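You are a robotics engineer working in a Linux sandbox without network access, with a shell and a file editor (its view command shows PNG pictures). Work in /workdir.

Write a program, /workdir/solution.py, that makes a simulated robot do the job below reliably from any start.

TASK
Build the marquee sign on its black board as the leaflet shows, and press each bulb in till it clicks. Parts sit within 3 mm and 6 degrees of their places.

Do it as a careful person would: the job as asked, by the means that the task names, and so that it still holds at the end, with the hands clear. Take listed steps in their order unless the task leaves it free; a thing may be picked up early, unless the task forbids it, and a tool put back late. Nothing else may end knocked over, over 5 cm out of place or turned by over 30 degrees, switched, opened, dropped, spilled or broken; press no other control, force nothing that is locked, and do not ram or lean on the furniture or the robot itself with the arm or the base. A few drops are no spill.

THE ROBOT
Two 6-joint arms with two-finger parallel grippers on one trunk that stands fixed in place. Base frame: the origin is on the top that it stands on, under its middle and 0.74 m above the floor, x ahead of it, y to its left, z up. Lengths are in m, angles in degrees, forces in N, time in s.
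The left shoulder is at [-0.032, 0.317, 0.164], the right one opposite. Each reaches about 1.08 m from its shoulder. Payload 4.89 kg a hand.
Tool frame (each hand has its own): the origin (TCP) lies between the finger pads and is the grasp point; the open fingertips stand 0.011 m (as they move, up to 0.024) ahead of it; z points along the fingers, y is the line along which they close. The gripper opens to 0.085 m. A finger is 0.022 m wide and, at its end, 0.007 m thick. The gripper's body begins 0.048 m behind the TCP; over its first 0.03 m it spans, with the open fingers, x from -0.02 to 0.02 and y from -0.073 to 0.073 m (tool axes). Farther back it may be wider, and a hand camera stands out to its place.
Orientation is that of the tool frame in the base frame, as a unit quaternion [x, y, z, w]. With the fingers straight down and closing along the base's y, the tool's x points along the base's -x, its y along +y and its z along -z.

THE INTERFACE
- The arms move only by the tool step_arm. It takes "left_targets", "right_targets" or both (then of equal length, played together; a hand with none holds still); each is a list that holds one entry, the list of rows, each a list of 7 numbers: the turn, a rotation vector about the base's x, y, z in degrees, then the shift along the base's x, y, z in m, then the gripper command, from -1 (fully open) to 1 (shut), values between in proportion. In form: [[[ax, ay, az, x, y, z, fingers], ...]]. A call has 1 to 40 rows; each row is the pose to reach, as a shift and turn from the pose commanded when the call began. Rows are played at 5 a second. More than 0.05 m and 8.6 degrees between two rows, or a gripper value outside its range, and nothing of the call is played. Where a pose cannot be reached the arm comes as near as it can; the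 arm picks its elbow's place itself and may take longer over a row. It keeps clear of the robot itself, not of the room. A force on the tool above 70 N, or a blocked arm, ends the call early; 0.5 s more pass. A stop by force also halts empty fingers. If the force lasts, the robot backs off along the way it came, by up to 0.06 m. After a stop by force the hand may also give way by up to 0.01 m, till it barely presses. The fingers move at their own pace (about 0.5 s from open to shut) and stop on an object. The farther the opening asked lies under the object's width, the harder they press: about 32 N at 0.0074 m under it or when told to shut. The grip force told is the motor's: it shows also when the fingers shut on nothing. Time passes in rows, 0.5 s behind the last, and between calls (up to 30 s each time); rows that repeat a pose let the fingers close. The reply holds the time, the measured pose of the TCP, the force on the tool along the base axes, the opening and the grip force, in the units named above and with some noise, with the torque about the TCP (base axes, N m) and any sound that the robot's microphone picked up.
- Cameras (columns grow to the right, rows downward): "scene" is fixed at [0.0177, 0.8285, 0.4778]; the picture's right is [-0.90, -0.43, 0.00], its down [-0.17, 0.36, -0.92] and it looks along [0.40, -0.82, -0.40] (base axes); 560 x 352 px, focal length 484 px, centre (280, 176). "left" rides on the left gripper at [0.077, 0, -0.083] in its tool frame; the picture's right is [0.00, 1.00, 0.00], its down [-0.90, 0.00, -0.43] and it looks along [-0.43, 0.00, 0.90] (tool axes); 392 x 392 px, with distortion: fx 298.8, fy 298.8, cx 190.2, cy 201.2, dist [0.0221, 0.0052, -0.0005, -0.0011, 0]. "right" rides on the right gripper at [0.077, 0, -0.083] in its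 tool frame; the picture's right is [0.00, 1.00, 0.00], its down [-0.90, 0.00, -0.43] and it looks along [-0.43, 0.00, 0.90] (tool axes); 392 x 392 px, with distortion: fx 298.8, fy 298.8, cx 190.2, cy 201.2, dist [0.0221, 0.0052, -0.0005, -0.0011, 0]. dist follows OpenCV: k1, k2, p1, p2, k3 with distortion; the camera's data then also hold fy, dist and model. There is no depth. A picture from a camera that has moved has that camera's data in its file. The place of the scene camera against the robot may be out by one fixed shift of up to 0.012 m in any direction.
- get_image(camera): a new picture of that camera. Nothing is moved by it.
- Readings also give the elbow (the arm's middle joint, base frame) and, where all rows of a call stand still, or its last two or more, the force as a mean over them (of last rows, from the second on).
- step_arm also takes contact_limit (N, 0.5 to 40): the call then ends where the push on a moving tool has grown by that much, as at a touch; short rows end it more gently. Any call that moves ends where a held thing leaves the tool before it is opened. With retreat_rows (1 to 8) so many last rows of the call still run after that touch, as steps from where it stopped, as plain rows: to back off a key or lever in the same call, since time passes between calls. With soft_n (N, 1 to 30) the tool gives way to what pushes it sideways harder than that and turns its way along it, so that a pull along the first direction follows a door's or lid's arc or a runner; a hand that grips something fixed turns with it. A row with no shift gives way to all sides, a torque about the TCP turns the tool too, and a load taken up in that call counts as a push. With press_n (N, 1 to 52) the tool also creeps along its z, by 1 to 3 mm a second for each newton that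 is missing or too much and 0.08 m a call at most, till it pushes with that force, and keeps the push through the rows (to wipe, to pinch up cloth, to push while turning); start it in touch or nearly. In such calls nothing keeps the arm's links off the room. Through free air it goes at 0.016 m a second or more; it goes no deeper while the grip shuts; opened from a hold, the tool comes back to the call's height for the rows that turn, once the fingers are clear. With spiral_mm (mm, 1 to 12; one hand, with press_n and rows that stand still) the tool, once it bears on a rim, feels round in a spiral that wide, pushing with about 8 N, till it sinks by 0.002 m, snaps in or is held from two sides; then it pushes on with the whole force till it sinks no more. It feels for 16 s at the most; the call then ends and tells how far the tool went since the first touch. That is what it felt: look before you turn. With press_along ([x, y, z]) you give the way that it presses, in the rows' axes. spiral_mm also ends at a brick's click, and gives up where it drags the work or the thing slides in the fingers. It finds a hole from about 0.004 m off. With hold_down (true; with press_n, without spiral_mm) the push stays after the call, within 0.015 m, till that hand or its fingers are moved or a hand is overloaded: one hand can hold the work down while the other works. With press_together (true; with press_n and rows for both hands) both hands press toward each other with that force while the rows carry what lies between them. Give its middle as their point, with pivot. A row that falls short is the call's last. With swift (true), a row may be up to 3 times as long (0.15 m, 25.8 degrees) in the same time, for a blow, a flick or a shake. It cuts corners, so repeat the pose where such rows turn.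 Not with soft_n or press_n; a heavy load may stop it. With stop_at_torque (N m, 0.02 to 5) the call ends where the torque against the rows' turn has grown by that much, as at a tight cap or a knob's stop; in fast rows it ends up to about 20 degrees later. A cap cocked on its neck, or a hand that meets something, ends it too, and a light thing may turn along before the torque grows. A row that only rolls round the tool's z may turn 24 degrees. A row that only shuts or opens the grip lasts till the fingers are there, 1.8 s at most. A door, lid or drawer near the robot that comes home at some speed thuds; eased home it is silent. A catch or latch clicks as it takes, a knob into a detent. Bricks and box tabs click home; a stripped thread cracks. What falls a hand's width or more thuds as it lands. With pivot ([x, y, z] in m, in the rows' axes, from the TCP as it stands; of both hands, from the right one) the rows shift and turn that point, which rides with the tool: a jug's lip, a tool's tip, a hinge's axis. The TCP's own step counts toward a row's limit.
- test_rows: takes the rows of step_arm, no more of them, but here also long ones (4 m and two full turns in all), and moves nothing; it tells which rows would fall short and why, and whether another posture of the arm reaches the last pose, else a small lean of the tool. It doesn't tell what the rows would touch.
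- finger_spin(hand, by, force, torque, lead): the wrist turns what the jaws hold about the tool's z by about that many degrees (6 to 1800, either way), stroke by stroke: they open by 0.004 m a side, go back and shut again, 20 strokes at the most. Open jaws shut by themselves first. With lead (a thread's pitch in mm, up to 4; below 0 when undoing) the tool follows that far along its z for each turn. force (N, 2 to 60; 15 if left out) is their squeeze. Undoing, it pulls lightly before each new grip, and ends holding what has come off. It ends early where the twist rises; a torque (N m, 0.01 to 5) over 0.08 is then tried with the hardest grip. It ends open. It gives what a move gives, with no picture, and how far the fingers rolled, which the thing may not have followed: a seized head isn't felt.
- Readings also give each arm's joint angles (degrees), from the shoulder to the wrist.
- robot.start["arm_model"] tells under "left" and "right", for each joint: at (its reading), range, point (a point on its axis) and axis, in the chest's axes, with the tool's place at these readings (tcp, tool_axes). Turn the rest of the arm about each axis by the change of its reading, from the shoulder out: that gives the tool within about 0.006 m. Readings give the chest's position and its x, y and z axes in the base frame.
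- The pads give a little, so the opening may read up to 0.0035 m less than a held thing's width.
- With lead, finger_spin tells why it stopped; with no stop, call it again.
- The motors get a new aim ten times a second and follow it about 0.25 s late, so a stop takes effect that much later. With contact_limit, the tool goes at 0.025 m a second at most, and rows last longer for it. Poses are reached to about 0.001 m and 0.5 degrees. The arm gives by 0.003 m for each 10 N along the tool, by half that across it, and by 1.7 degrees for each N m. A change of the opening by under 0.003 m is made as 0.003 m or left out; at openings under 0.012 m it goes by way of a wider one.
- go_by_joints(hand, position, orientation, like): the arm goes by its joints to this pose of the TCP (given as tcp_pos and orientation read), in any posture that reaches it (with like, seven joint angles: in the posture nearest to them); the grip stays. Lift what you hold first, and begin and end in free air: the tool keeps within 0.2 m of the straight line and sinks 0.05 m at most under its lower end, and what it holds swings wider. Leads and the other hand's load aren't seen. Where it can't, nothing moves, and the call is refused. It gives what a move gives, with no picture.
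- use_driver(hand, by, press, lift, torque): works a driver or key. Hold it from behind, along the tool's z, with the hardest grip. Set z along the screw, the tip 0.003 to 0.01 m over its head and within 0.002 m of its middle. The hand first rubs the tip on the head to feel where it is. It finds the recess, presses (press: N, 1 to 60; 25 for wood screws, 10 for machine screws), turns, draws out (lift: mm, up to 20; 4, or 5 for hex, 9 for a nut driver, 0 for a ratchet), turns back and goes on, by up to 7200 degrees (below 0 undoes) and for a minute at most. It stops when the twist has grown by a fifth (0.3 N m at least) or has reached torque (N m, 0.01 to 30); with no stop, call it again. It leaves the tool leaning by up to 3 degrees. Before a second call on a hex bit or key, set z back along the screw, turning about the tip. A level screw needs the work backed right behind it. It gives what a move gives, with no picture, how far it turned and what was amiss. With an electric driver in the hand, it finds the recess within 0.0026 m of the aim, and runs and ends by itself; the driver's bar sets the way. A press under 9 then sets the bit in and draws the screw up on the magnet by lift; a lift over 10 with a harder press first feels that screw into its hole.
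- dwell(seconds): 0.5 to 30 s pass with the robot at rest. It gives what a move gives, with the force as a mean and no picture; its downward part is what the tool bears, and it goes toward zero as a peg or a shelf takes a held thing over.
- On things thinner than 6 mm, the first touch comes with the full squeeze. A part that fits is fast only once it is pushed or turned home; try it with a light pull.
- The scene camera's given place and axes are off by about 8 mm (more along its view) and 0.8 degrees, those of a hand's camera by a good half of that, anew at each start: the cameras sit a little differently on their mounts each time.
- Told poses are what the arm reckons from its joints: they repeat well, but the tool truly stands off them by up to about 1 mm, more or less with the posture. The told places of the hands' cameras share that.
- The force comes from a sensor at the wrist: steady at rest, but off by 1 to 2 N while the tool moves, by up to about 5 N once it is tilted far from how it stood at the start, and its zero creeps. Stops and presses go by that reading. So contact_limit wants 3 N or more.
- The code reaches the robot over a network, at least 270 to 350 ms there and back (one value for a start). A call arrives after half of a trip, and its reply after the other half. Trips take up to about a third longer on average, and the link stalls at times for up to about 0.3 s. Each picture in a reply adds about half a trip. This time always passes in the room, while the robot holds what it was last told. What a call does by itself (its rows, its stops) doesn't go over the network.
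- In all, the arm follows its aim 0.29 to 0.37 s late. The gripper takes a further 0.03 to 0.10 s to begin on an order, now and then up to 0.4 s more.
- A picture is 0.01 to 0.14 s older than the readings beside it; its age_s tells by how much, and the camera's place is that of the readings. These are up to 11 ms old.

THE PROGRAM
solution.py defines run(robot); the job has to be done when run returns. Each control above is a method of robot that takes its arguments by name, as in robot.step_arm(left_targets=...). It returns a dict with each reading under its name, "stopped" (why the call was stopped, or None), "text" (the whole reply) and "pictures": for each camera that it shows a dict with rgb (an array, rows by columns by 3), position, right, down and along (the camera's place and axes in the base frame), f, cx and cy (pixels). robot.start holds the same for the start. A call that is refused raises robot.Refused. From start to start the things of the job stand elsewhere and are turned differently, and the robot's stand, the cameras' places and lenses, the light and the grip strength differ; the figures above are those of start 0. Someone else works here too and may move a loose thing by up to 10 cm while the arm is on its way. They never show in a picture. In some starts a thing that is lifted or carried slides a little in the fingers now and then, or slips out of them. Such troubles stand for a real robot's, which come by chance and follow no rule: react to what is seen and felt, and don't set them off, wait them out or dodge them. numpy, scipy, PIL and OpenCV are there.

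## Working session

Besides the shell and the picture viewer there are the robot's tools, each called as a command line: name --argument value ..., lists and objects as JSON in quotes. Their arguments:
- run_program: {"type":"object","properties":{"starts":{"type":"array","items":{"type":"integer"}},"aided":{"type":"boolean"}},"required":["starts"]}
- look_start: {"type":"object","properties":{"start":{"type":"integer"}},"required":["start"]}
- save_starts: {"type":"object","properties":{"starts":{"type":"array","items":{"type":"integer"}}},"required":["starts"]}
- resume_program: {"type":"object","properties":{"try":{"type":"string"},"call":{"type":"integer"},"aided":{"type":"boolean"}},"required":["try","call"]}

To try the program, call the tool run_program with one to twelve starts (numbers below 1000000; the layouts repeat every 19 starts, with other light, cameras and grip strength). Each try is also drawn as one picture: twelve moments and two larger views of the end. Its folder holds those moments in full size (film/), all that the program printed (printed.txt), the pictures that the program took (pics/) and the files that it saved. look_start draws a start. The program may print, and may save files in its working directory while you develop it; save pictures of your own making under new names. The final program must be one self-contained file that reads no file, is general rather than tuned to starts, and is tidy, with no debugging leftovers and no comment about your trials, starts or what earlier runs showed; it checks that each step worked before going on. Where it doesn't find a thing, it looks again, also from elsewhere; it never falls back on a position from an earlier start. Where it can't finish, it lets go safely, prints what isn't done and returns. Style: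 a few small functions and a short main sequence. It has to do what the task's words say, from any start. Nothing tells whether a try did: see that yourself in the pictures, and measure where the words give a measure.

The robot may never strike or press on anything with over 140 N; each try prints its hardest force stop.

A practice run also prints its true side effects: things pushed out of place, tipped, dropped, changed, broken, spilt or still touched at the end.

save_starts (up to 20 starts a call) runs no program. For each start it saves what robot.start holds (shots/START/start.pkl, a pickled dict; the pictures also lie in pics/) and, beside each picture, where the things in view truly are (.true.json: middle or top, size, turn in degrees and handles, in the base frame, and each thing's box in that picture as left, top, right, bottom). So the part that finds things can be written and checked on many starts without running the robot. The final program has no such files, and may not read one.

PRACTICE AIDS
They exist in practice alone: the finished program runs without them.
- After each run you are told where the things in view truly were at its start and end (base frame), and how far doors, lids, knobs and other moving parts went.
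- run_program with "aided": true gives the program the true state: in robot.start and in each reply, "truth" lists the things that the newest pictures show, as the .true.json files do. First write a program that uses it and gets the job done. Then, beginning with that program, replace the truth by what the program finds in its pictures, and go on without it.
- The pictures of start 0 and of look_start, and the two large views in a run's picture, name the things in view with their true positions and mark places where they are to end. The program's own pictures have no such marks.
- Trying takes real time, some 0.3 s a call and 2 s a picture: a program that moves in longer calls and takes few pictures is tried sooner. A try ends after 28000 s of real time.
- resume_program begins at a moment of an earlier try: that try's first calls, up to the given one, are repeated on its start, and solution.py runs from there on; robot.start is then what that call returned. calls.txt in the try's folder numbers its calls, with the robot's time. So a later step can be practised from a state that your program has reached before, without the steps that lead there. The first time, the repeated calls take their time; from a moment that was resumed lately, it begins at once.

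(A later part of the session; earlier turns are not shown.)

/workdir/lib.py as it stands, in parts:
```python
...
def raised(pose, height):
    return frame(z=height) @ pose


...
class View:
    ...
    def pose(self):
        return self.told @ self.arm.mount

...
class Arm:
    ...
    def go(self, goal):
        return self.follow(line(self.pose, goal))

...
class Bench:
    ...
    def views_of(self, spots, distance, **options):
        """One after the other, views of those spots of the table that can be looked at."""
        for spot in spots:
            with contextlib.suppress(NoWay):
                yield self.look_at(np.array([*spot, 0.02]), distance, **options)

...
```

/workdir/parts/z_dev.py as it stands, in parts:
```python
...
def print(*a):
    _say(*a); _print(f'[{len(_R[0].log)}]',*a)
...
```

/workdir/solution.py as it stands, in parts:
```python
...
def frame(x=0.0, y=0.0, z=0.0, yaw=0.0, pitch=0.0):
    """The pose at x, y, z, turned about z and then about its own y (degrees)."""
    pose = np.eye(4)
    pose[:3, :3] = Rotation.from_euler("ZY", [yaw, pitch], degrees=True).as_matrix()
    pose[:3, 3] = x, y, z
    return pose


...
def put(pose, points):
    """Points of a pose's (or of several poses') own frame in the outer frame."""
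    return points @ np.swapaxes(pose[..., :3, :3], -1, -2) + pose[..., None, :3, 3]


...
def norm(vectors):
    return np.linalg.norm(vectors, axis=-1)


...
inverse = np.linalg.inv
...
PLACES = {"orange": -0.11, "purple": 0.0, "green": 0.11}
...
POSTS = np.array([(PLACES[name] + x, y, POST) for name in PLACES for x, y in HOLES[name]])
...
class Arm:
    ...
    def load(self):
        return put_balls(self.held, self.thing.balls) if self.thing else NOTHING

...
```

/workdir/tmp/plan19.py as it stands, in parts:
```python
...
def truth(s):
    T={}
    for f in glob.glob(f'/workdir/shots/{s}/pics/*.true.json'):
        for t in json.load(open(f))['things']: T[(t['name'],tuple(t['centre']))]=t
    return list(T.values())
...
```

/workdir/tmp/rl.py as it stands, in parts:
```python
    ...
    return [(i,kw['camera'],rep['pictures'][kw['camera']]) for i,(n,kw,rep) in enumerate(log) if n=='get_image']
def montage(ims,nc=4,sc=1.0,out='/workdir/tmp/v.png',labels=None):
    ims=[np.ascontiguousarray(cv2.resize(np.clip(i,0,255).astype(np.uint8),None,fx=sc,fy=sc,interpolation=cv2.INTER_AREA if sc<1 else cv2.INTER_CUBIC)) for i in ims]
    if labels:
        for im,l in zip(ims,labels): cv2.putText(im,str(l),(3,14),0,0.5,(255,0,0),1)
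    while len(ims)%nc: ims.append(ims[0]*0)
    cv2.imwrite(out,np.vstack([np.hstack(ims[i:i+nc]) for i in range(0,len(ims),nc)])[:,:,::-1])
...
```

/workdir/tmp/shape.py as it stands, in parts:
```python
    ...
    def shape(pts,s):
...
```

run_program --starts '[5001,5002,5003,5004,5005,5006,5007,5008,5009,5010]'

```text
start 5001: the program ran to its end; ended at 1045 s after 375 calls; force stops 0; side effects: none; picture: runs/033_start5001/film.png
truly, at the start (base frame, m): marquee board middle [0.269, -0.063, 0.019], turned 175.0 degrees; marquee letter middle [0.387, 0.208, 0.021], turned 147.0 degrees; marquee letter middle [0.203, 0.244, 0.021], turned 74.0 degrees; marquee letter middle [0.295, 0.37, 0.021], turned -85.0 degrees; globe bulb middle [0.264, -0.276, 0.027], turned -90.0 degrees; globe bulb middle [0.264, -0.334, 0.027], turned -90.0 degrees; globe bulb middle [0.221, -0.223, 0.011], turned -58.0 degrees; globe bulb middle [0.419, -0.221, 0.011], turned 58.0 degrees; globe bulb middle [0.322, -0.392, 0.027], turned -90.0 degrees; globe bulb middle [0.38, -0.276, 0.027], turned -90.0 degrees; globe bulb middle [0.38, -0.334, 0.027], turned -90.0 degrees; globe bulb middle [0.38, -0.392, 0.027], turned -90.0 degrees; globe bulb middle [0.302, -0.214, 0.011], turned 58.0 degrees; marquee leaflet middle [0.594, -0.062, 0.133], turned -88.0 degrees
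truly, at the end (base frame, m): marquee board middle [0.269, -0.063, 0.019], turned 175.0 degrees; marquee letter middle [0.379, -0.072, 0.026], turned 175.0 degrees; marquee letter middle [0.269, -0.063, 0.026], turned -5.0 degrees; marquee letter middle [0.16, -0.054, 0.026], turned 175.0 degrees; globe bulb middle [0.348, -0.042, 0.046], turned -66.0 degrees; globe bulb middle [0.273, -0.014, 0.046], turned -65.0 degrees; globe bulb middle [0.236, -0.06, 0.046], turned 53.0 degrees; globe bulb middle [0.193, -0.056, 0.046], turned 115.0 degrees; globe bulb middle [0.408, -0.122, 0.046], turned -44.0 degrees; globe bulb middle [0.303, -0.066, 0.046], turned -39.0 degrees; globe bulb middle [0.343, -0.096, 0.046], turned -36.0 degrees; globe bulb middle [0.265, -0.111, 0.046], turned -21.0 degrees; globe bulb middle [0.155, -0.102, 0.046], turned 100.0 degrees; globe bulb middle [0.126, -0.051, 0.046], turned -70.0 degrees; globe bulb middle [0.164, -0.005, 0.046], turned 8.0 degrees; marquee fittings board middle [0.351, -0.334, 0.009], turned -90.0 degrees
The sign is built.

start 5002: the program ran to its end; ended at 1019 s after 366 calls; force stops 0; side effects: none; picture: runs/033_start5002/film.png
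truly, at the start (base frame, m): marquee board middle [0.269, 0.092, 0.019], turned 164.0 degrees; marquee letter middle [0.396, 0.324, 0.021], turned -89.0 degrees; marquee letter middle [0.242, 0.322, 0.021], turned -89.0 degrees; marquee letter middle [0.442, 0.511, 0.018], turned -119.0 degrees; globe bulb middle [0.264, -0.176, 0.027], turned -90.0 degrees; globe bulb middle [0.211, -0.146, 0.011], turned 126.0 degrees; globe bulb middle [0.264, -0.292, 0.027], turned -90.0 degrees; globe bulb middle [0.259, -0.119, 0.011], turned -174.0 degrees; globe bulb middle [0.322, -0.234, 0.027], turned -90.0 degrees; globe bulb middle [0.322, -0.292, 0.027], turned -90.0 degrees; globe bulb middle [0.488, -0.182, 0.011], turned -11.0 degrees; globe bulb middle [0.483, -0.272, 0.011], turned 170.0 degrees; globe bulb middle [0.38, -0.292, 0.027], turned -90.0 degrees; globe bulb middle [0.464, -0.08, 0.011], turned 1.0 degrees; globe bulb middle [0.368, -0.124, 0.011], turned 87.0 degrees; globe bulb middle [0.496, -0.305, 0.011], turned -21.0 degrees
truly, at the end (base frame, m): marquee board middle [0.269, 0.092, 0.019], turned 164.0 degrees; marquee letter middle [0.375, 0.062, 0.026], turned 164.0 degrees; marquee letter middle [0.269, 0.092, 0.026], turned 164.0 degrees; marquee letter middle [0.164, 0.123, 0.026], turned 164.0 degrees; globe bulb middle [0.35, 0.097, 0.046], turned -57.0 degrees; globe bulb middle [0.237, 0.101, 0.046], turned -165.0 degrees; globe bulb middle [0.394, 0.007, 0.046], turned -47.0 degrees; globe bulb middle [0.256, 0.046, 0.046], turned -166.0 degrees; globe bulb middle [0.335, 0.045, 0.046], turned -51.0 degrees; globe bulb middle [0.302, 0.083, 0.046], turned -34.0 degrees; globe bulb middle [0.196, 0.114, 0.046], turned -92.0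 degrees; globe bulb middle [0.132, 0.132, 0.046], turned -153.0 degrees; globe bulb middle [0.42, 0.098, 0.046], turned -35.0 degrees; globe bulb middle [0.283, 0.139, 0.046], turned 48.0 degrees; globe bulb middle [0.15, 0.076, 0.046], turned 120.0 degrees; globe bulb middle [0.177, 0.17, 0.046], turned 145.0 degrees
The sign is built.

start 5003: the program ran to its end; ended at 1116 s after 402 calls; force stops 0; side effects: none; picture: runs/033_start5003/film.png
truly, at the start (base frame, m): marquee board middle [0.3, 0.044, 0.019], turned 167.0 degrees; marquee letter middle [0.399, 0.342, 0.021], turned 94.0 degrees; marquee letter middle [0.221, 0.434, 0.021], turned -160.0 degrees; marquee letter middle [0.422, 0.5, 0.021], turned -84.0 degrees; globe bulb middle [0.228, -0.115, 0.011], turned 92.0 degrees; globe bulb middle [0.288, -0.117, 0.011], turned 45.0 degrees; globe bulb middle [0.264, -0.292, 0.027], turned -90.0 degrees; globe bulb middle [0.322, -0.176, 0.027], turned -90.0 degrees; globe bulb middle [0.322, -0.234, 0.027], turned -90.0 degrees; globe bulb middle [0.21, -0.35, 0.011], turned 87.0 degrees; globe bulb middle [0.481, -0.286, 0.011], turned 165.0 degrees; globe bulb middle [0.438, -0.118, 0.011], turned -99.0 degrees; globe bulb middle [0.349, -0.364, 0.011], turned 142.0 degrees; globe bulb middle [0.534, -0.2, 0.011], turned -53.0 degrees; globe bulb middle [0.347, -0.122, 0.011], turned 58.0 degrees; globe bulb middle [0.483, -0.328, 0.011], turned 13.0 degrees
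truly, at the end (base frame, m): marquee board middle [0.301, 0.044, 0.019], turned 167.0 degrees; marquee letter middle [0.407, 0.02, 0.026], turned 167.0 degrees; marquee letter middle [0.3, 0.044, 0.026], turned -13.0 degrees; marquee letter middle [0.193, 0.068, 0.026], turned -13.0 degrees; globe bulb middle [0.226, 0.061, 0.046], turned 77.0 degrees; globe bulb middle [0.183, 0.021, 0.046], turned 167.0 degrees; globe bulb middle [0.43, -0.033, 0.046], turned -60.0 degrees; globe bulb middle [0.451, 0.058, 0.046], turned -69.0 degrees; globe bulb middle [0.369, 0.001, 0.046], turned -62.0 degrees; globe bulb middle [0.381, 0.054, 0.046], turned 109.0 degrees; globe bulb middle [0.161, 0.076, 0.046], turned -75.0 degrees; globe bulb middle [0.268, 0.052, 0.046], turned 151.0 degrees; globe bulb middle [0.333, 0.037, 0.046], turned -149.0 degrees; globe bulb middle [0.29, -0.003, 0.046], turned 76.0 degrees; globe bulb middle [0.204, 0.116, 0.046], turned -177.0 degrees; globe bulb middle [0.311, 0.092, 0.046], turned 131.0 degrees
Trouble: there is no room for the fingers round the bulb.
The sign is built.

start 5004: the program ran to its end; ended at 994 s after 346 calls; force stops 0; side effects: none; picture: runs/033_start5004/film.png
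truly, at the start (base frame, m): marquee board middle [0.277, 0.043, 0.019], turned -5.0 degrees; marquee letter middle [0.421, 0.295, 0.021], turned -92.0 degrees; marquee letter middle [0.227, 0.298, 0.021], turned -116.0 degrees; marquee letter middle [0.372, 0.443, 0.021], turned 112.0 degrees; globe bulb middle [0.596, -0.27, 0.011], turned 17.0 degrees; globe bulb middle [0.264, -0.284, 0.027], turned -90.0 degrees; globe bulb middle [0.264, -0.342, 0.027], turned -90.0 degrees; globe bulb middle [0.322, -0.226, 0.027], turned -90.0 degrees; globe bulb middle [0.322, -0.342, 0.027], turned -90.0 degrees; globe bulb middle [0.484, -0.219, 0.011], turned -179.0 degrees; globe bulb middle [0.415, -0.131, 0.011], turned -47.0 degrees; globe bulb middle [0.316, -0.431, 0.011], turned 92.0 degrees; globe bulb middle [0.475, -0.154, 0.011], turned 118.0 degrees; globe bulb middle [0.438, -0.284, 0.027], turned -90.0 degrees; globe bulb middle [0.438, -0.342, 0.027], turned -90.0 degrees; marquee leaflet middle [0.62, 0.0, 0.133], turned -89.0 degrees
truly, at the end (base frame, m): marquee board middle [0.277, 0.044, 0.019], turned -5.0 degrees; marquee letter middle [0.168, 0.053, 0.026], turned -5.0 degrees; marquee letter middle [0.387, 0.033, 0.026], turned -6.0 degrees; globe bulb middle [0.382, -0.015, 0.046], turned 123.0 degrees; globe bulb middle [0.198, 0.024, 0.046], turned -82.0 degrees; globe bulb middle [0.139, 0.104, 0.046], turned -44.0 degrees; globe bulb middle [0.13, 0.01, 0.046], turned 66.0 degrees; globe bulb middle [0.391, 0.081, 0.046], turned 69.0 degrees; globe bulb middle [0.244, 0.047, 0.046], turned -74.0 degrees; globe bulb middle [0.42, 0.03, 0.046], turned 173.0 degrees; globe bulb middle [0.272, -0.005, 0.046], turned -170.0 degrees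; globe bulb middle [0.353, 0.036, 0.046], turned 85.0 degrees; globe bulb middle [0.203, 0.078, 0.046], turned -1.0 degrees; marquee parts board middle [0.346, 0.361, 0.006], turned -92.0 degrees; marquee fittings board middle [0.351, -0.284, 0.009], turned -90.0 degrees
The sign is built.

start 5005: the program ran to its end; ended at 856 s after 318 calls; force stops 0; side effects: none; picture: runs/033_start5005/film.png
truly, at the start (base frame, m): marquee board middle [0.35, 0.07, 0.019], turned -90.0 degrees; marquee letter middle [0.414, 0.336, 0.021], turned -88.0 degrees; marquee letter middle [0.26, 0.331, 0.021], turned -88.0 degrees; marquee letter middle [0.361, 0.515, 0.021], turned 72.0 degrees; globe bulb middle [0.49, -0.106, 0.011], turned -123.0 degrees; globe bulb middle [0.264, -0.234, 0.027], turned -90.0 degrees; globe bulb middle [0.264, -0.292, 0.027], turned -90.0 degrees; globe bulb middle [0.438, -0.176, 0.027], turned -103.0 degrees; globe bulb middle [0.322, -0.234, 0.027], turned -90.0 degrees; globe bulb middle [0.263, -0.376, 0.011], turned 73.0 degrees; globe bulb middle [0.218, -0.103, 0.011], turned 174.0 degrees; globe bulb middle [0.492, -0.244, 0.011], turned -153.0 degrees; globe bulb middle [0.38, -0.292, 0.027], turned -90.0 degrees; globe bulb middle [0.372, -0.124, 0.011], turned 78.0 degrees; globe bulb middle [0.438, -0.234, 0.027], turned -90.0 degrees; globe bulb middle [0.438, -0.292, 0.027], turned -90.0 degrees
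truly, at the end (base frame, m): marquee board middle [0.35, 0.07, 0.019], turned -90.0 degrees; marquee letter middle [0.35, 0.18, 0.026], turned -90.0 degrees; marquee letter middle [0.35, 0.07, 0.026], turned -90.0 degrees; marquee letter middle [0.35, -0.041, 0.026], turned 90.0 degrees; globe bulb middle [0.35, 0.037, 0.046], turned -75.0 degrees; globe bulb middle [0.397, 0.214, 0.046], turned -20.0 degrees; globe bulb middle [0.35, 0.104, 0.046], turned -76.0 degrees; globe bulb middle [0.302, 0.07, 0.046], turned -87.0 degrees; globe bulb middle [0.377, 0.147, 0.046], turned -69.0 degrees; globe bulb middle [0.35, -0.007, 0.046], turned 180.0 degrees; globe bulb middle [0.399, -0.04, 0.046], turned 177.0 degrees; globe bulb middle [0.302, -0.04, 0.046], turned -75.0 degrees; globe bulb middle [0.303, 0.213, 0.046], turned -6.0 degrees; globe bulb middle [0.35, -0.073, 0.046], turned 41.0 degrees; globe bulb middle [0.399, 0.07, 0.046], turned -76.0 degrees; globe bulb middle [0.323, 0.147, 0.046], turned -29.0 degrees
The sign is built.

start 5006: the program ran to its end; ended at 1066 s after 373 calls; force stops 0; side effects: none; picture: runs/033_start5006/film.png
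truly, at the start (base frame, m): marquee board middle [0.27, 0.131, 0.019], turned 13.0 degrees; marquee letter middle [0.406, 0.392, 0.021], turned -82.0 degrees; marquee letter middle [0.231, 0.404, 0.021], turned 142.0 degrees; marquee letter middle [0.416, 0.568, 0.021], turned -78.0 degrees; globe bulb middle [0.305, -0.066, 0.011], turned 86.0 degrees; globe bulb middle [0.264, -0.184, 0.027], turned -90.0 degrees; globe bulb middle [0.207, -0.279, 0.011], turned 53.0 degrees; globe bulb middle [0.355, -0.071, 0.011], turned 40.0 degrees; globe bulb middle [0.322, -0.184, 0.027], turned -90.0 degrees; globe bulb middle [0.475, -0.29, 0.011], turned 83.0 degrees; globe bulb middle [0.473, -0.045, 0.011], turned 23.0 degrees; globe bulb middle [0.214, -0.102, 0.011], turned 161.0 degrees; globe bulb middle [0.32, -0.287, 0.011], turned 93.0 degrees; globe bulb middle [0.438, -0.126, 0.027], turned -90.0 degrees; globe bulb middle [0.523, -0.206, 0.011], turned -20.0 degrees; globe bulb middle [0.438, -0.242, 0.027], turned -90.0 degrees
truly, at the end (base frame, m): marquee board middle [0.27, 0.131, 0.019], turned 13.0 degrees; marquee letter middle [0.27, 0.13, 0.026], turned -168.0 degrees; marquee letter middle [0.378, 0.155, 0.026], turned 12.0 degrees; globe bulb middle [0.367, 0.202, 0.046], turned 132.0 degrees; globe bulb middle [0.345, 0.147, 0.046], turned 121.0 degrees; globe bulb middle [0.41, 0.162, 0.046], turned 132.0 degrees; globe bulb middle [0.26, 0.178, 0.046], turned -167.0 degrees; globe bulb middle [0.281, 0.084, 0.046], turned 159.0 degrees; globe bulb middle [0.388, 0.107, 0.046], turned -152.0 degrees; globe bulb middle [0.303, 0.138, 0.046], turned -151.0 degrees; globe bulb middle [0.237, 0.124, 0.046], turned -3.0 degrees; marquee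 parts board middle [0.321, 0.443, 0.006], turned -82.0 degrees
The sign is built.

start 5007: the program ran to its end; ended at 957 s after 345 calls; force stops 0; side effects: none; picture: runs/033_start5007/film.png
truly, at the start (base frame, m): marquee board middle [0.35, 0.07, 0.019], turned -90.0 degrees; marquee letter middle [0.406, 0.35, 0.021], turned -88.0 degrees; marquee letter middle [0.238, 0.318, 0.021], turned 91.0 degrees; marquee letter middle [0.461, 0.529, 0.018], turned 74.0 degrees; globe bulb middle [0.491, -0.16, 0.011], turned -26.0 degrees; globe bulb middle [0.284, -0.126, 0.011], turned 67.0 degrees; globe bulb middle [0.264, -0.292, 0.027], turned -90.0 degrees; globe bulb middle [0.367, -0.129, 0.011], turned -131.0 degrees; globe bulb middle [0.322, -0.234, 0.027], turned -90.0 degrees; globe bulb middle [0.298, -0.376, 0.011], turned 98.0 degrees; globe bulb middle [0.38, -0.176, 0.027], turned -90.0 degrees; globe bulb middle [0.38, -0.234, 0.027], turned -90.0 degrees; globe bulb middle [0.38, -0.292, 0.027], turned -90.0 degrees; globe bulb middle [0.461, -0.122, 0.011], turned 150.0 degrees; globe bulb middle [0.525, -0.253, 0.011], turned -35.0 degrees; globe bulb middle [0.438, -0.292, 0.027], turned -90.0 degrees
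truly, at the end (base frame, m): marquee board middle [0.35, 0.07, 0.019], turned -90.0 degrees; marquee letter middle [0.351, 0.18, 0.026], turned -90.0 degrees; marquee letter middle [0.35, 0.07, 0.026], turned 90.0 degrees; marquee letter middle [0.35, -0.04, 0.026], turned 90.0 degrees; globe bulb middle [0.301, -0.04, 0.046], turned 120.0 degrees; globe bulb middle [0.399, -0.04, 0.046], turned 69.0 degrees; globe bulb middle [0.397, 0.214, 0.046], turned -6.0 degrees; globe bulb middle [0.35, -0.073, 0.046], turned 120.0 degrees; globe bulb middle [0.377, 0.147, 0.046], turned -69.0 degrees; globe bulb middle [0.302, 0.07, 0.046], turned -169.0 degrees; globe bulb middle [0.399, 0.07, 0.046], turned -61.0 degrees; globe bulb middle [0.303, 0.214, 0.046], turned -27.0 degrees; globe bulb middle [0.35, 0.104, 0.046], turned -66.0 degrees; globe bulb middle [0.35, -0.006, 0.046], turned -180.0 degrees; globe bulb middle [0.35, 0.037, 0.046], turned 119.0 degrees; globe bulb middle [0.323, 0.147, 0.046], turned -29.0 degrees
Trouble: the fingers did not get hold of the bulb.
The sign is built.

start 5008: the program ran to its end; ended at 996 s after 363 calls; force stops 0; side effects: none; picture: runs/033_start5008/film.png
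truly, at the start (base frame, m): marquee board middle [0.35, 0.02, 0.019], turned -90.0 degrees; marquee letter middle [0.426, 0.275, 0.021], turned -91.0 degrees; marquee letter middle [0.402, 0.427, 0.021], turned -139.0 degrees; globe bulb middle [0.236, -0.142, 0.011], turned -66.0 degrees; globe bulb middle [0.264, -0.284, 0.027], turned -90.0 degrees; globe bulb middle [0.264, -0.342, 0.027], turned -90.0 degrees; globe bulb middle [0.322, -0.226, 0.027], turned -90.0 degrees; globe bulb middle [0.322, -0.284, 0.027], turned -90.0 degrees; globe bulb middle [0.322, -0.342, 0.027], turned -90.0 degrees; globe bulb middle [0.275, -0.176, 0.011], turned 84.0 degrees; globe bulb middle [0.513, -0.249, 0.011], turned 157.0 degrees; globe bulb middle [0.302, -0.415, 0.011], turned -139.0 degrees; globe bulb middle [0.46, -0.147, 0.011], turned 76.0 degrees; globe bulb middle [0.236, -0.184, 0.011], turned -89.0 degrees; globe bulb middle [0.438, -0.342, 0.027], turned -90.0 degrees; marquee leaflet middle [0.626, 0.024, 0.133], turned -90.0 degrees
truly, at the end (base frame, m): marquee board middle [0.35, 0.02, 0.019], turned -90.0 degrees; marquee letter middle [0.35, 0.13, 0.026], turned -90.0 degrees; marquee letter middle [0.35, 0.02, 0.026], turned -90.0 degrees; marquee letter middle [0.35, -0.09, 0.026], turned -90.0 degrees; globe bulb middle [0.399, -0.09, 0.046], turned -60.0 degrees; globe bulb middle [0.35, 0.054, 0.046], turned -76.0 degrees; globe bulb middle [0.397, 0.164, 0.046], turned -9.0 degrees; globe bulb middle [0.323, 0.097, 0.046], turned -39.0 degrees; globe bulb middle [0.377, 0.097, 0.046], turned -69.0 degrees; globe bulb middle [0.399, 0.02, 0.046], turned -69.0 degrees; globe bulb middle [0.35, -0.123, 0.046], turned 42.0 degrees;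 globe bulb middle [0.35, -0.056, 0.046], turned 166.0 degrees; globe bulb middle [0.302, 0.02, 0.046], turned -180.0 degrees; globe bulb middle [0.35, -0.013, 0.046], turned 90.0 degrees; globe bulb middle [0.302, -0.09, 0.046], turned -120.0 degrees; globe bulb middle [0.303, 0.164, 0.046], turned 11.0 degrees
The sign is built.

start 5009: the program ran to its end; ended at 991 s after 353 calls; force stops 0; side effects: none; picture: runs/033_start5009/film.png
truly, at the start (base frame, m): marquee board middle [0.276, 0.069, 0.019], turned 11.0 degrees; marquee letter middle [0.412, 0.269, 0.021], turned -94.0 degrees; marquee letter middle [0.162, 0.28, 0.017], turned -163.0 degrees; globe bulb middle [0.225, -0.162, 0.011], turned 55.0 degrees; globe bulb middle [0.264, -0.284, 0.027], turned -90.0 degrees; globe bulb middle [0.264, -0.342, 0.027], turned -90.0 degrees; globe bulb middle [0.296, -0.134, 0.011], turned 37.0 degrees; globe bulb middle [0.271, -0.173, 0.011], turned 69.0 degrees; globe bulb middle [0.29, -0.416, 0.011], turned 152.0 degrees; globe bulb middle [0.38, -0.226, 0.027], turned -90.0 degrees; globe bulb middle [0.446, -0.154, 0.011], turned 176.0 degrees; globe bulb middle [0.429, -0.407, 0.011], turned -135.0 degrees; globe bulb middle [0.438, -0.226, 0.027], turned -90.0 degrees; globe bulb middle [0.438, -0.284, 0.027], turned -90.0 degrees; globe bulb middle [0.438, -0.342, 0.027], turned -90.0 degrees; marquee leaflet middle [0.622, 0.004, 0.133], turned -90.0 degrees
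truly, at the end (base frame, m): marquee board middle [0.276, 0.069, 0.019], turned 11.0 degrees; marquee letter middle [0.168, 0.049, 0.026], turned 11.0 degrees; marquee letter middle [0.277, 0.069, 0.026], turned -169.0 degrees; marquee letter middle [0.385, 0.089, 0.026], turned 11.0 degrees; globe bulb middle [0.393, 0.042, 0.046], turned 36.0 degrees; globe bulb middle [0.375, 0.137, 0.046], turned 160.0 degrees; globe bulb middle [0.417, 0.096, 0.046], turned 70.0 degrees; globe bulb middle [0.285, 0.021, 0.046], turned -168.0 degrees; globe bulb middle [0.267, 0.117, 0.046], turned -25.0 degrees; globe bulb middle [0.309, 0.075, 0.046], turned -153.0 degrees; globe bulb middle [0.351, 0.083, 0.046], turned 113.0 degrees; globe bulb middle [0.243, 0.063, 0.046], turned -85.0 degrees; globe bulb middle [0.196, 0.081, 0.046], turned -64.0 degrees; marquee parts board middle [0.339, 0.336, 0.006], turned -94.0 degrees; marquee fittings board middle [0.35, -0.284, 0.009], turned -90.0 degrees
The sign is built.

start 5010: the program ran to its end; ended at 1133 s after 396 calls; force stops 0; side effects: none; picture: runs/033_start5010/film.png
truly, at the start (base frame, m): marquee board middle [0.261, -0.013, 0.019], turned 21.0 degrees; marquee letter middle [0.419, 0.235, 0.021], turned -89.0 degrees; marquee letter middle [0.441, 0.423, 0.019], turned -153.0 degrees; globe bulb middle [0.264, -0.276, 0.027], turned -90.0 degrees; globe bulb middle [0.38, -0.276, 0.027], turned 120.0 degrees; globe bulb middle [0.264, -0.392, 0.027], turned -90.0 degrees; globe bulb middle [0.251, -0.209, 0.011], turned -178.0 degrees; globe bulb middle [0.213, -0.294, 0.011], turned 160.0 degrees; globe bulb middle [0.41, -0.44, 0.011], turned 105.0 degrees; globe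 bulb middle [0.489, -0.355, 0.011], turned -175.0 degrees; globe bulb middle [0.342, -0.196, 0.011], turned 19.0 degrees; globe bulb middle [0.306, -0.45, 0.011], turned -119.0 degrees; globe bulb middle [0.428, -0.214, 0.011], turned 62.0 degrees; globe bulb middle [0.297, -0.191, 0.011], turned 82.0 degrees; globe bulb middle [0.564, -0.379, 0.011], turned 114.0 degrees; marquee leaflet middle [0.6, -0.07, 0.133], turned -93.0 degrees
truly, at the end (base frame, m): marquee board middle [0.261, -0.013, 0.019], turned 21.0 degrees; marquee letter middle [0.159, -0.053, 0.026], turned 22.0 degrees; marquee letter middle [0.261, -0.013, 0.026], turned -158.0 degrees; marquee letter middle [0.364, 0.027, 0.026], turned 21.0 degrees; globe bulb middle [0.145, -0.109, 0.046], turned -85.0 degrees; globe bulb middle [0.18, -0.016, 0.046], turned 131.0 degrees; globe bulb middle [0.11, -0.022, 0.046], turned 120.0 degrees; globe bulb middle [0.23, -0.025, 0.046], turned 112.0 degrees; globe bulb middle [0.346, 0.072, 0.046], turned -160.0 degrees; globe bulb middle [0.381, -0.018, 0.046], turned 169.0 degrees; globe bulb middle [0.332, 0.015, 0.047], turned 141.0 degrees; globe bulb middle [0.243, 0.032, 0.046], turned 156.0 degrees; globe bulb middle [0.292, -0.001, 0.046], turned 157.0 degrees; globe bulb middle [0.395, 0.039, 0.046], turned 169.0 degrees; globe bulb middle [0.2, -0.066, 0.046], turned 108.0 degrees; globe bulb middle [0.279, -0.058, 0.046], turned 172.0 degrees
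Trouble: the green letter is no longer where it was.
Trouble: the fingers did not get hold of the green letter.
The sign is built.
```

```bash
cd /workdir/runs; python3 - <<'E'
import cv2,glob,numpy as np
ims=[]
for d in sorted(glob.glob('033_*')):
    f=sorted(glob.glob(d+'/film/*.png'))[-1]; im=cv2.imread(f); h,w=im.shape[:2]
    c=im[int(h*.15):int(h*.85),int(w*.2):int(w*.66)]; c=cv2.resize(c,(300,286),interpolation=cv2.INTER_CUBIC)
    c=np.ascontiguousarray(np.clip(c*(150/np.percentile(c,80)),0,255).astype(np.uint8)); cv2.putText(c,d[-4:],(3,14),0,0.5,(0,255,255),1); ims.append(c)
print(im.shape)
cv2.imwrite('/workdir/tmp/v.png',np.vstack([np.hstack(ims[:5]),np.hstack(ims[5:])]))
E
ls 033_start5010; ls 033_start5010/pics | head -70 | tr '\n' ' '; cat 033_start5010/printed.txt; cmp ../solution.py 033_start5010/solution.py && echo same
```

```text
(400, 640, 3)
calls.txt
film
film.png
pics
printed.txt
solution.py
000_left.json 000_left.png 000_right.json 000_right.png 000_scene.json 000_scene.png 005_left.json 005_left.png 007_left.json 007_left.png 010_right.json 010_right.png 014_right.json 014_right.png 017_right.json 017_right.png 020_right.json 020_right.png 023_right.json 023_right.png 027_left.json 027_left.png 031_left.json 031_left.png 034_left.json 034_left.png 037_left.json 037_left.png 040_left.json 040_left.png 044_left.json 044_left.png 052_left.json 052_left.png 055_left.json 055_left.png 061_left.json 061_left.png 064_left.json 064_left.png 066_left.json 066_left.png 072_left.json 072_left.png 075_left.json 075_left.png 081_left.json 081_left.png 083_left.json 083_left.png 086_left.json 086_left.png 089_left.json 089_left.png 092_right.json 092_right.png 094_left.json 094_left.png 097_left.json 097_left.png 099_left.json 099_left.png 101_left.json 101_left.png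 108_left.json 108_left.png 111_right.json 111_right.png 113_left.json 113_left.png Trouble: the green letter is no longer where it was.
Trouble: the fingers did not get hold of the green letter.
The sign is built.
same
```

View /workdir/tmp/v.png

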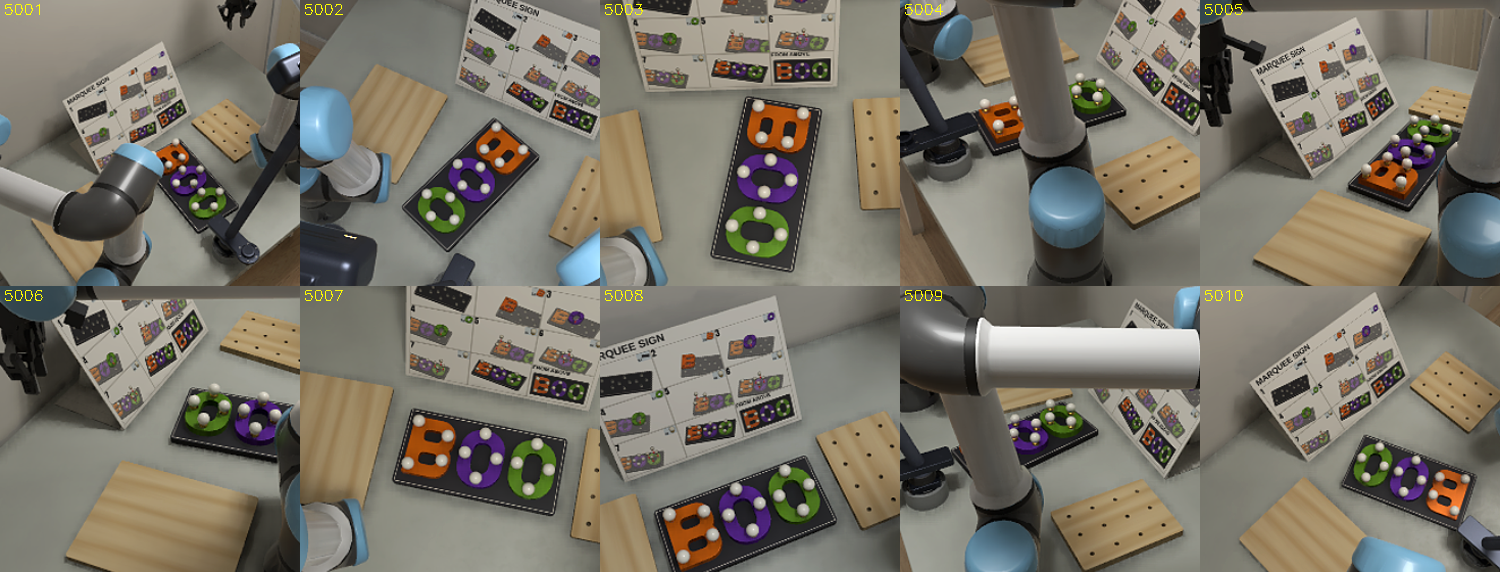

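```bash
cd /workdir/runs; python3 - <<'E'
import cv2,glob,json,numpy as np
def prep(f,l):
    c=cv2.resize(cv2.imread(f),(300,300),interpolation=cv2.INTER_AREA); c=np.ascontiguousarray(np.clip(c*(170/np.percentile(c,90)),0,255).astype(np.uint8)); cv2.putText(c,l,(3,14),0,0.5,(0,255,255),1); return c
def orange(f):
    im=cv2.imread(f).astype(float); b,g,r=np.moveaxis(im,-1,0); return ((r>1.7*g)&(r>3*b)&(r>60)).sum()
def purple(f):
    im=cv2.imread(f).astype(float); b,g,r=np.moveaxis(im,-1,0); return ((b>1.7*g)&(r>1.1*g)&(b>40)).sum()
ims=[]
for s,fn in (('5001',orange),('5004',purple),('5006',orange),('5009',orange)):
    P=sorted(glob.glob(f'033_start{s}/pics/*.png'))[-28:]; f=max(P,key=fn); ims.append(prep(f,s+' '+f.split('/')[-1]))
for n in ('081_left','083_left','094_left','099_left','101_left','108_left','113_left'):
    ims.append(prep(f'033_start5010/pics/{n}.png','5010 '+n))
P=sorted(glob.glob('033_start5010/pics/*.png')); k=P.index('033_start5010/pics/113_left.png'); ims.append(prep(P[k+1],'5010 '+P[k+1].split('/')[-1]))
cv2.imwrite('/workdir/tmp/v.png',np.vstack([np.hstack(ims[i:i+4]) for i in (0,4,8)]))
E
sed -n 99,107p 033_start5010/calls.txt
```

```text
99 280.7 s step_arm
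100 283.6 s step_arm
101 284.9 s step_arm
102 288.3 s step_arm
103 288.7 s get_image
104 291.9 s step_arm
105 292.3 s get_image
106 300.6 s step_arm
107 306.3 s step_arm
```

View /workdir/tmp/v.png

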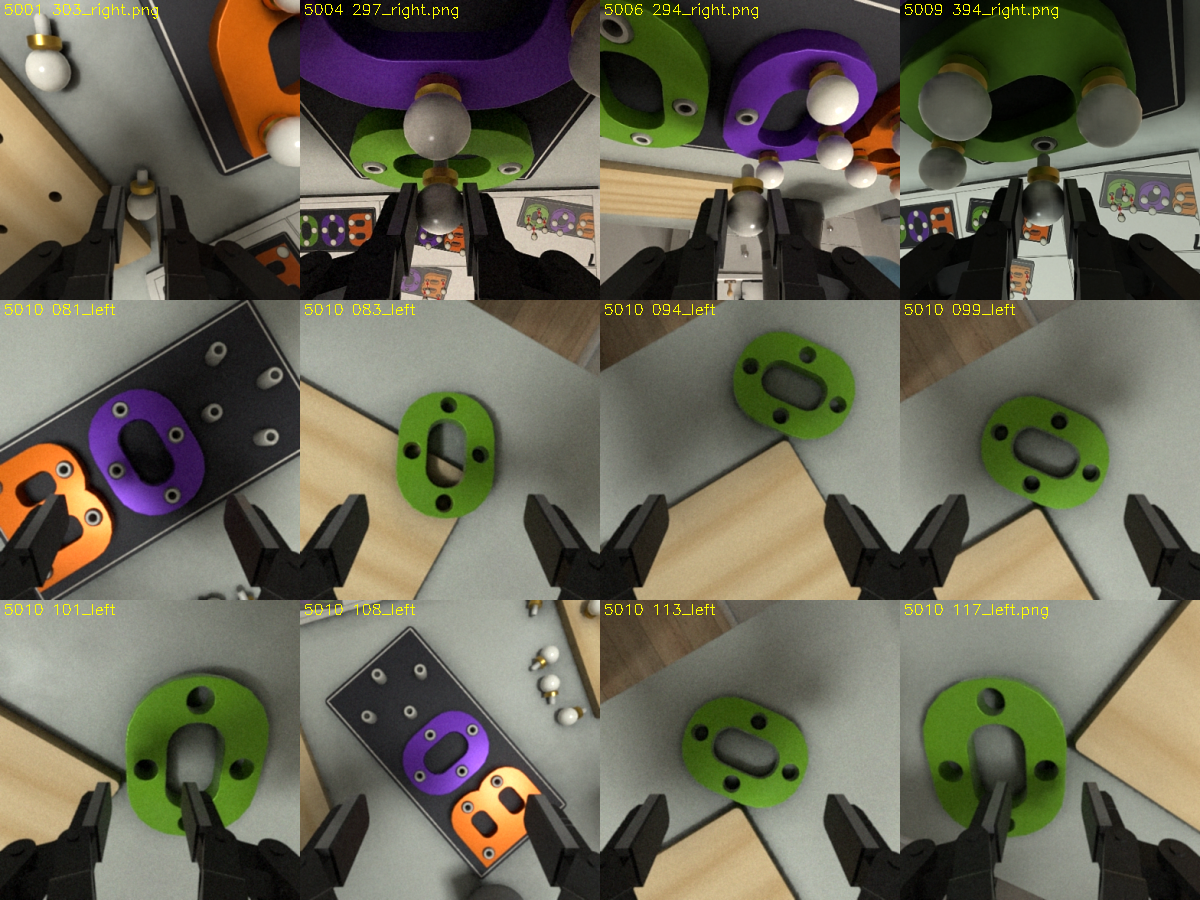

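```bash
cd /workdir; cat lib.py > solution.py; cat >> solution.py <<'E'

def run(robot):
    robot.start=dict(robot.start); robot.start.update(robot.dwell(seconds=0.5))
    robot.start["arm_model"]={'left': {'point': [[0.06, 0.42, 0.0]]}, 'right': {'point': [[0.06, -0.42, 0.0]]}}; robot.start["chest position"]=[0.0,0.0,0.164]
    b=Bench(robot)
    for a in b.arms: a.go(raised(a.pose,0.37-a.pose[2,3]))
    v=next(b.views_of([(0.28,0.03),(0.3,0.0),(0.35,0.03)],0.46,yaw=0))
    T=robot.get_image(camera=v.arm.side)['truth']
    import pickle; pickle.dump(T,open('truth.pkl','wb')); cv2.imwrite('top.png',np.clip(v.rgb,0,255).astype(np.uint8)[:,:,::-1])
    print(len(T),str(T[0])[:300] if isinstance(T,list) else str(T)[:300])
E
for s in 5001 5004 5006 5009; do tail -1 runs/033_start$s/calls.txt; done
```

```text
375 1045.2 s step_arm
346 993.8 s step_arm
373 1065.9 s step_arm
353 990.9 s step_arm
```

resume_program --try "033_start5006" --call 373 --aided true

```text
start 5006: the program ran to its end; ended at 1077 s after 6 calls; force stops 0; side effects: none; picture: runs/034_start5006/film.png
truly, at the start (base frame, m): marquee board middle [0.27, 0.131, 0.019], turned 13.0 degrees; marquee letter middle [0.406, 0.392, 0.021], turned -82.0 degrees; marquee letter middle [0.231, 0.404, 0.021], turned 142.0 degrees; marquee letter middle [0.416, 0.568, 0.021], turned -78.0 degrees; globe bulb middle [0.305, -0.066, 0.011], turned 86.0 degrees; globe bulb middle [0.264, -0.184, 0.027], turned -90.0 degrees; globe bulb middle [0.207, -0.279, 0.011], turned 53.0 degrees; globe bulb middle [0.355, -0.071, 0.011], turned 40.0 degrees; globe bulb middle [0.322, -0.184, 0.027], turned -90.0 degrees; globe bulb middle [0.475, -0.29, 0.011], turned 83.0 degrees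; globe bulb middle [0.473, -0.045, 0.011], turned 23.0 degrees; globe bulb middle [0.214, -0.102, 0.011], turned 161.0 degrees; globe bulb middle [0.32, -0.287, 0.011], turned 93.0 degrees; globe bulb middle [0.438, -0.126, 0.027], turned -90.0 degrees; globe bulb middle [0.523, -0.206, 0.011], turned -20.0 degrees; globe bulb middle [0.438, -0.242, 0.027], turned -90.0 degrees
truly, at the end (base frame, m): marquee board middle [0.27, 0.131, 0.019], turned 13.0 degrees; marquee letter middle [0.163, 0.106, 0.026], turned 13.0 degrees; marquee letter middle [0.27, 0.13, 0.026], turned -168.0 degrees; marquee letter middle [0.378, 0.155, 0.026], turned 12.0 degrees; globe bulb middle [0.367, 0.202, 0.046], turned 132.0 degrees; globe bulb middle [0.19, 0.141, 0.046], turned -93.0 degrees; globe bulb middle [0.345, 0.147, 0.046], turned 121.0 degrees; globe bulb middle [0.41, 0.162, 0.046], turned 132.0 degrees; globe bulb middle [0.14, 0.054, 0.046], turned -123.0 degrees; globe bulb middle [0.26, 0.178, 0.046], turned -167.0 degrees; globe bulb middle [0.281, 0.084, 0.046], turned 159.0 degrees; globe bulb middle [0.388, 0.107, 0.046], turned -152.0 degrees; globe bulb middle [0.303, 0.138, 0.046], turned -151.0 degrees; globe bulb middle [0.12, 0.145, 0.046], turned -143.0 degrees; globe bulb middle [0.237, 0.124, 0.046], turned -3.0 degrees; globe bulb middle [0.201, 0.088, 0.046], turned -121.0 degrees
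16 {'name': 'marquee board', 'centre': [0.27, 0.131, 0.019], 'size': [0.35, 0.17, 0.037], 'yaw': 13.0, 'tilt': 0, 'foot_top_z': [0.0, 0.037]}
```

resume_program --try "033_start5001" --call 375 --aided true

```text
start 5001: the program ran to its end; ended at 1057 s after 6 calls; force stops 0; side effects: none; picture: runs/035_start5001/film.png
truly, at the start (base frame, m): marquee board middle [0.269, -0.063, 0.019], turned 175.0 degrees; marquee letter middle [0.387, 0.208, 0.021], turned 147.0 degrees; marquee letter middle [0.203, 0.244, 0.021], turned 74.0 degrees; marquee letter middle [0.295, 0.37, 0.021], turned -85.0 degrees; globe bulb middle [0.264, -0.276, 0.027], turned -90.0 degrees; globe bulb middle [0.264, -0.334, 0.027], turned -90.0 degrees; globe bulb middle [0.221, -0.223, 0.011], turned -58.0 degrees; globe bulb middle [0.419, -0.221, 0.011], turned 58.0 degrees; globe bulb middle [0.322, -0.392, 0.027], turned -90.0 degrees; globe bulb middle [0.38, -0.276, 0.027], turned -90.0 degrees; globe bulb middle [0.38, -0.334, 0.027], turned -90.0 degrees; globe bulb middle [0.38, -0.392, 0.027], turned -90.0 degrees; globe bulb middle [0.302, -0.214, 0.011], turned 58.0 degrees; marquee leaflet middle [0.594, -0.062, 0.133], turned -88.0 degrees
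truly, at the end (base frame, m): marquee board middle [0.269, -0.063, 0.019], turned 175.0 degrees; marquee letter middle [0.379, -0.072, 0.026], turned 175.0 degrees; marquee letter middle [0.269, -0.063, 0.026], turned -5.0 degrees; marquee letter middle [0.16, -0.054, 0.026], turned 175.0 degrees; globe bulb middle [0.348, -0.042, 0.046], turned -66.0 degrees; globe bulb middle [0.416, -0.028, 0.046], turned -31.0 degrees; globe bulb middle [0.273, -0.014, 0.046], turned -65.0 degrees; globe bulb middle [0.236, -0.06, 0.046], turned 53.0 degrees; globe bulb middle [0.193, -0.056, 0.046], turned 115.0 degrees; globe bulb middle [0.408, -0.122, 0.046], turned -44.0 degrees; globe bulb middle [0.303, -0.066, 0.046], turned -39.0 degrees; globe bulb middle [0.343, -0.096, 0.046], turned -36.0 degrees; globe bulb middle [0.265, -0.111, 0.046], turned -21.0 degrees; globe bulb middle [0.155, -0.102, 0.046], turned 100.0 degrees; globe bulb middle [0.126, -0.051, 0.046], turned -70.0 degrees; globe bulb middle [0.164, -0.005, 0.046], turned 8.0 degrees
16 {'name': 'marquee board', 'centre': [0.269, -0.063, 0.019], 'size': [0.35, 0.17, 0.037], 'yaw': 175.0, 'tilt': 0, 'foot_top_z': [0.0, 0.037]}
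```

resume_program --try "033_start5004" --call 346 --aided true

```text
start 5004: the program ran to its end; ended at 1005 s after 6 calls; force stops 0; side effects: none; picture: runs/036_start5004/film.png
truly, at the start (base frame, m): marquee board middle [0.277, 0.043, 0.019], turned -5.0 degrees; marquee letter middle [0.421, 0.295, 0.021], turned -92.0 degrees; marquee letter middle [0.227, 0.298, 0.021], turned -116.0 degrees; marquee letter middle [0.372, 0.443, 0.021], turned 112.0 degrees; globe bulb middle [0.596, -0.27, 0.011], turned 17.0 degrees; globe bulb middle [0.264, -0.284, 0.027], turned -90.0 degrees; globe bulb middle [0.264, -0.342, 0.027], turned -90.0 degrees; globe bulb middle [0.322, -0.226, 0.027], turned -90.0 degrees; globe bulb middle [0.322, -0.342, 0.027], turned -90.0 degrees; globe bulb middle [0.484, -0.219, 0.011], turned -179.0 degrees; globe bulb middle [0.415, -0.131, 0.011], turned -47.0 degrees; globe bulb middle [0.316, -0.431, 0.011], turned 92.0 degrees; globe bulb middle [0.475, -0.154, 0.011], turned 118.0 degrees; globe bulb middle [0.438, -0.284, 0.027], turned -90.0 degrees; globe bulb middle [0.438, -0.342, 0.027], turned -90.0 degrees; marquee leaflet middle [0.62, 0.0, 0.133], turned -89.0 degrees
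truly, at the end (base frame, m): marquee board middle [0.277, 0.044, 0.019], turned -5.0 degrees; marquee letter middle [0.168, 0.053, 0.026], turned -5.0 degrees; marquee letter middle [0.277, 0.043, 0.026], turned 175.0 degrees; marquee letter middle [0.387, 0.033, 0.026], turned -6.0 degrees; globe bulb middle [0.382, -0.015, 0.046], turned 123.0 degrees; globe bulb middle [0.198, 0.024, 0.046], turned -82.0 degrees; globe bulb middle [0.139, 0.104, 0.046], turned -44.0 degrees; globe bulb middle [0.13, 0.01, 0.046], turned 66.0 degrees; globe bulb middle [0.391, 0.081, 0.046], turned 69.0 degrees; globe bulb middle [0.244, 0.047, 0.046], turned -74.0 degrees; globe bulb middle [0.42, 0.03, 0.046], turned 173.0 degrees; globe bulb middle [0.31, 0.04, 0.046], turned -83.0 degrees; globe bulb middle [0.272, -0.005, 0.046], turned -170.0 degrees; globe bulb middle [0.353, 0.036, 0.046], turned 85.0 degrees; globe bulb middle [0.203, 0.078, 0.046], turned -1.0 degrees; globe bulb middle [0.282, 0.092, 0.046], turned -34.0 degrees
16 {'name': 'marquee board', 'centre': [0.277, 0.044, 0.019], 'size': [0.35, 0.17, 0.037], 'yaw': -5.0, 'tilt': 0, 'foot_top_z': [0.0, 0.037]}
```

resume_program --try "033_start5009" --call 353 --aided true

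```text
start 5009: the program ran to its end; ended at 1003 s after 6 calls; force stops 0; side effects: none; picture: runs/037_start5009/film.png
truly, at the start (base frame, m): marquee board middle [0.276, 0.069, 0.019], turned 11.0 degrees; marquee letter middle [0.412, 0.269, 0.021], turned -94.0 degrees; marquee letter middle [0.162, 0.28, 0.017], turned -163.0 degrees; globe bulb middle [0.225, -0.162, 0.011], turned 55.0 degrees; globe bulb middle [0.264, -0.284, 0.027], turned -90.0 degrees; globe bulb middle [0.264, -0.342, 0.027], turned -90.0 degrees; globe bulb middle [0.296, -0.134, 0.011], turned 37.0 degrees; globe bulb middle [0.271, -0.173, 0.011], turned 69.0 degrees; globe bulb middle [0.29, -0.416, 0.011], turned 152.0 degrees; globe bulb middle [0.38, -0.226, 0.027], turned -90.0 degrees; globe bulb middle [0.446, -0.154, 0.011], turned 176.0 degrees; globe bulb middle [0.429, -0.407, 0.011], turned -135.0 degrees; globe bulb middle [0.438, -0.226, 0.027], turned -90.0 degrees; globe bulb middle [0.438, -0.284, 0.027], turned -90.0 degrees; globe bulb middle [0.438, -0.342, 0.027], turned -90.0 degrees; marquee leaflet middle [0.622, 0.004, 0.133], turned -90.0 degrees
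truly, at the end (base frame, m): marquee board middle [0.276, 0.069, 0.019], turned 11.0 degrees; marquee letter middle [0.168, 0.049, 0.026], turned 11.0 degrees; marquee letter middle [0.277, 0.069, 0.026], turned -169.0 degrees; marquee letter middle [0.385, 0.089, 0.026], turned 11.0 degrees; globe bulb middle [0.393, 0.042, 0.046], turned 36.0 degrees; globe bulb middle [0.144, -0.004, 0.046], turned -125.0 degrees; globe bulb middle [0.126, 0.089, 0.046], turned -59.0 degrees; globe bulb middle [0.375, 0.137, 0.046], turned 160.0 degrees; globe bulb middle [0.417, 0.096, 0.046], turned 70.0 degrees; globe bulb middle [0.285, 0.021, 0.046], turned -168.0 degrees; globe bulb middle [0.267, 0.117, 0.046], turned -25.0 degrees; globe bulb middle [0.309, 0.075, 0.046], turned -153.0 degrees; globe bulb middle [0.351, 0.083, 0.046], turned 113.0 degrees; globe bulb middle [0.243, 0.063, 0.046], turned -85.0 degrees; globe bulb middle [0.206, 0.028, 0.046], turned -85.0 degrees; globe bulb middle [0.196, 0.081, 0.046], turned -64.0 degrees
16 {'name': 'marquee board', 'centre': [0.276, 0.069, 0.019], 'size': [0.35, 0.17, 0.037], 'yaw': 11.0, 'tilt': 0, 'foot_top_z': [0.0, 0.037]}
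```

```bash
cd /workdir; cp tmp/final_v1.py solution.py; cmp solution.py runs/033_start5010/solution.py && echo restored; python3 - <<'E'
import pickle,glob,sys,numpy as np,cv2
sys.path.insert(0,'/workdir'); from lib import *
ims=[]
for d in sorted(glob.glob('/workdir/runs/03[4-9]_*')):
    T=pickle.load(open(d+'/truth.pkl','rb')); B=[t for t in T if t['name']=='marquee board'][0]
    inv=inverse(frame(*B['centre'][:2],0,B['yaw']))
    L=[t for t in T if 'letter' in t['name']]; U=[t for t in T if 'bulb' in t['name']]
    lp=put(inv,np.array([t['centre'] for t in L])); up=put(inv,np.array([t['centre'] for t in U]))
    le=norm(lp[:,None,:2]-np.array([(x,0) for x in PLACES.values()])).min(1); ue=norm(up[:,None,:2]-POSTS[:,:2])
    print(d[-4:],len(L),len(U),len(set(ue.argmin(1))),'letter mm',(le.max()*1e3).round(1),'deg',max(abs((t['yaw']-B['yaw']+90)%180-90) for t in L),'bulb mm',(ue.min(1).max()*1e3).round(1),'z',set(t['centre'][2] for t in U),'tilt',max(t.get('tilt',0) for t in L+U))
    ims.append(cv2.imread(d+'/top.png'))
cv2.imwrite('/workdir/tmp/v.png',np.hstack(ims))
E
```

```text
restored
5006 3 12 12 letter mm 1.1 deg 1.0 bulb mm 1.5 z {0.046} tilt 1
5001 3 12 12 letter mm 0.8 deg 0.0 bulb mm 0.9 z {0.046} tilt 1
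5004 3 12 12 letter mm 1.5 deg 1.0 bulb mm 1.7 z {0.046} tilt 0
5009 3 12 12 letter mm 1.4 deg 0.0 bulb mm 1.3 z {0.046} tilt 1
```

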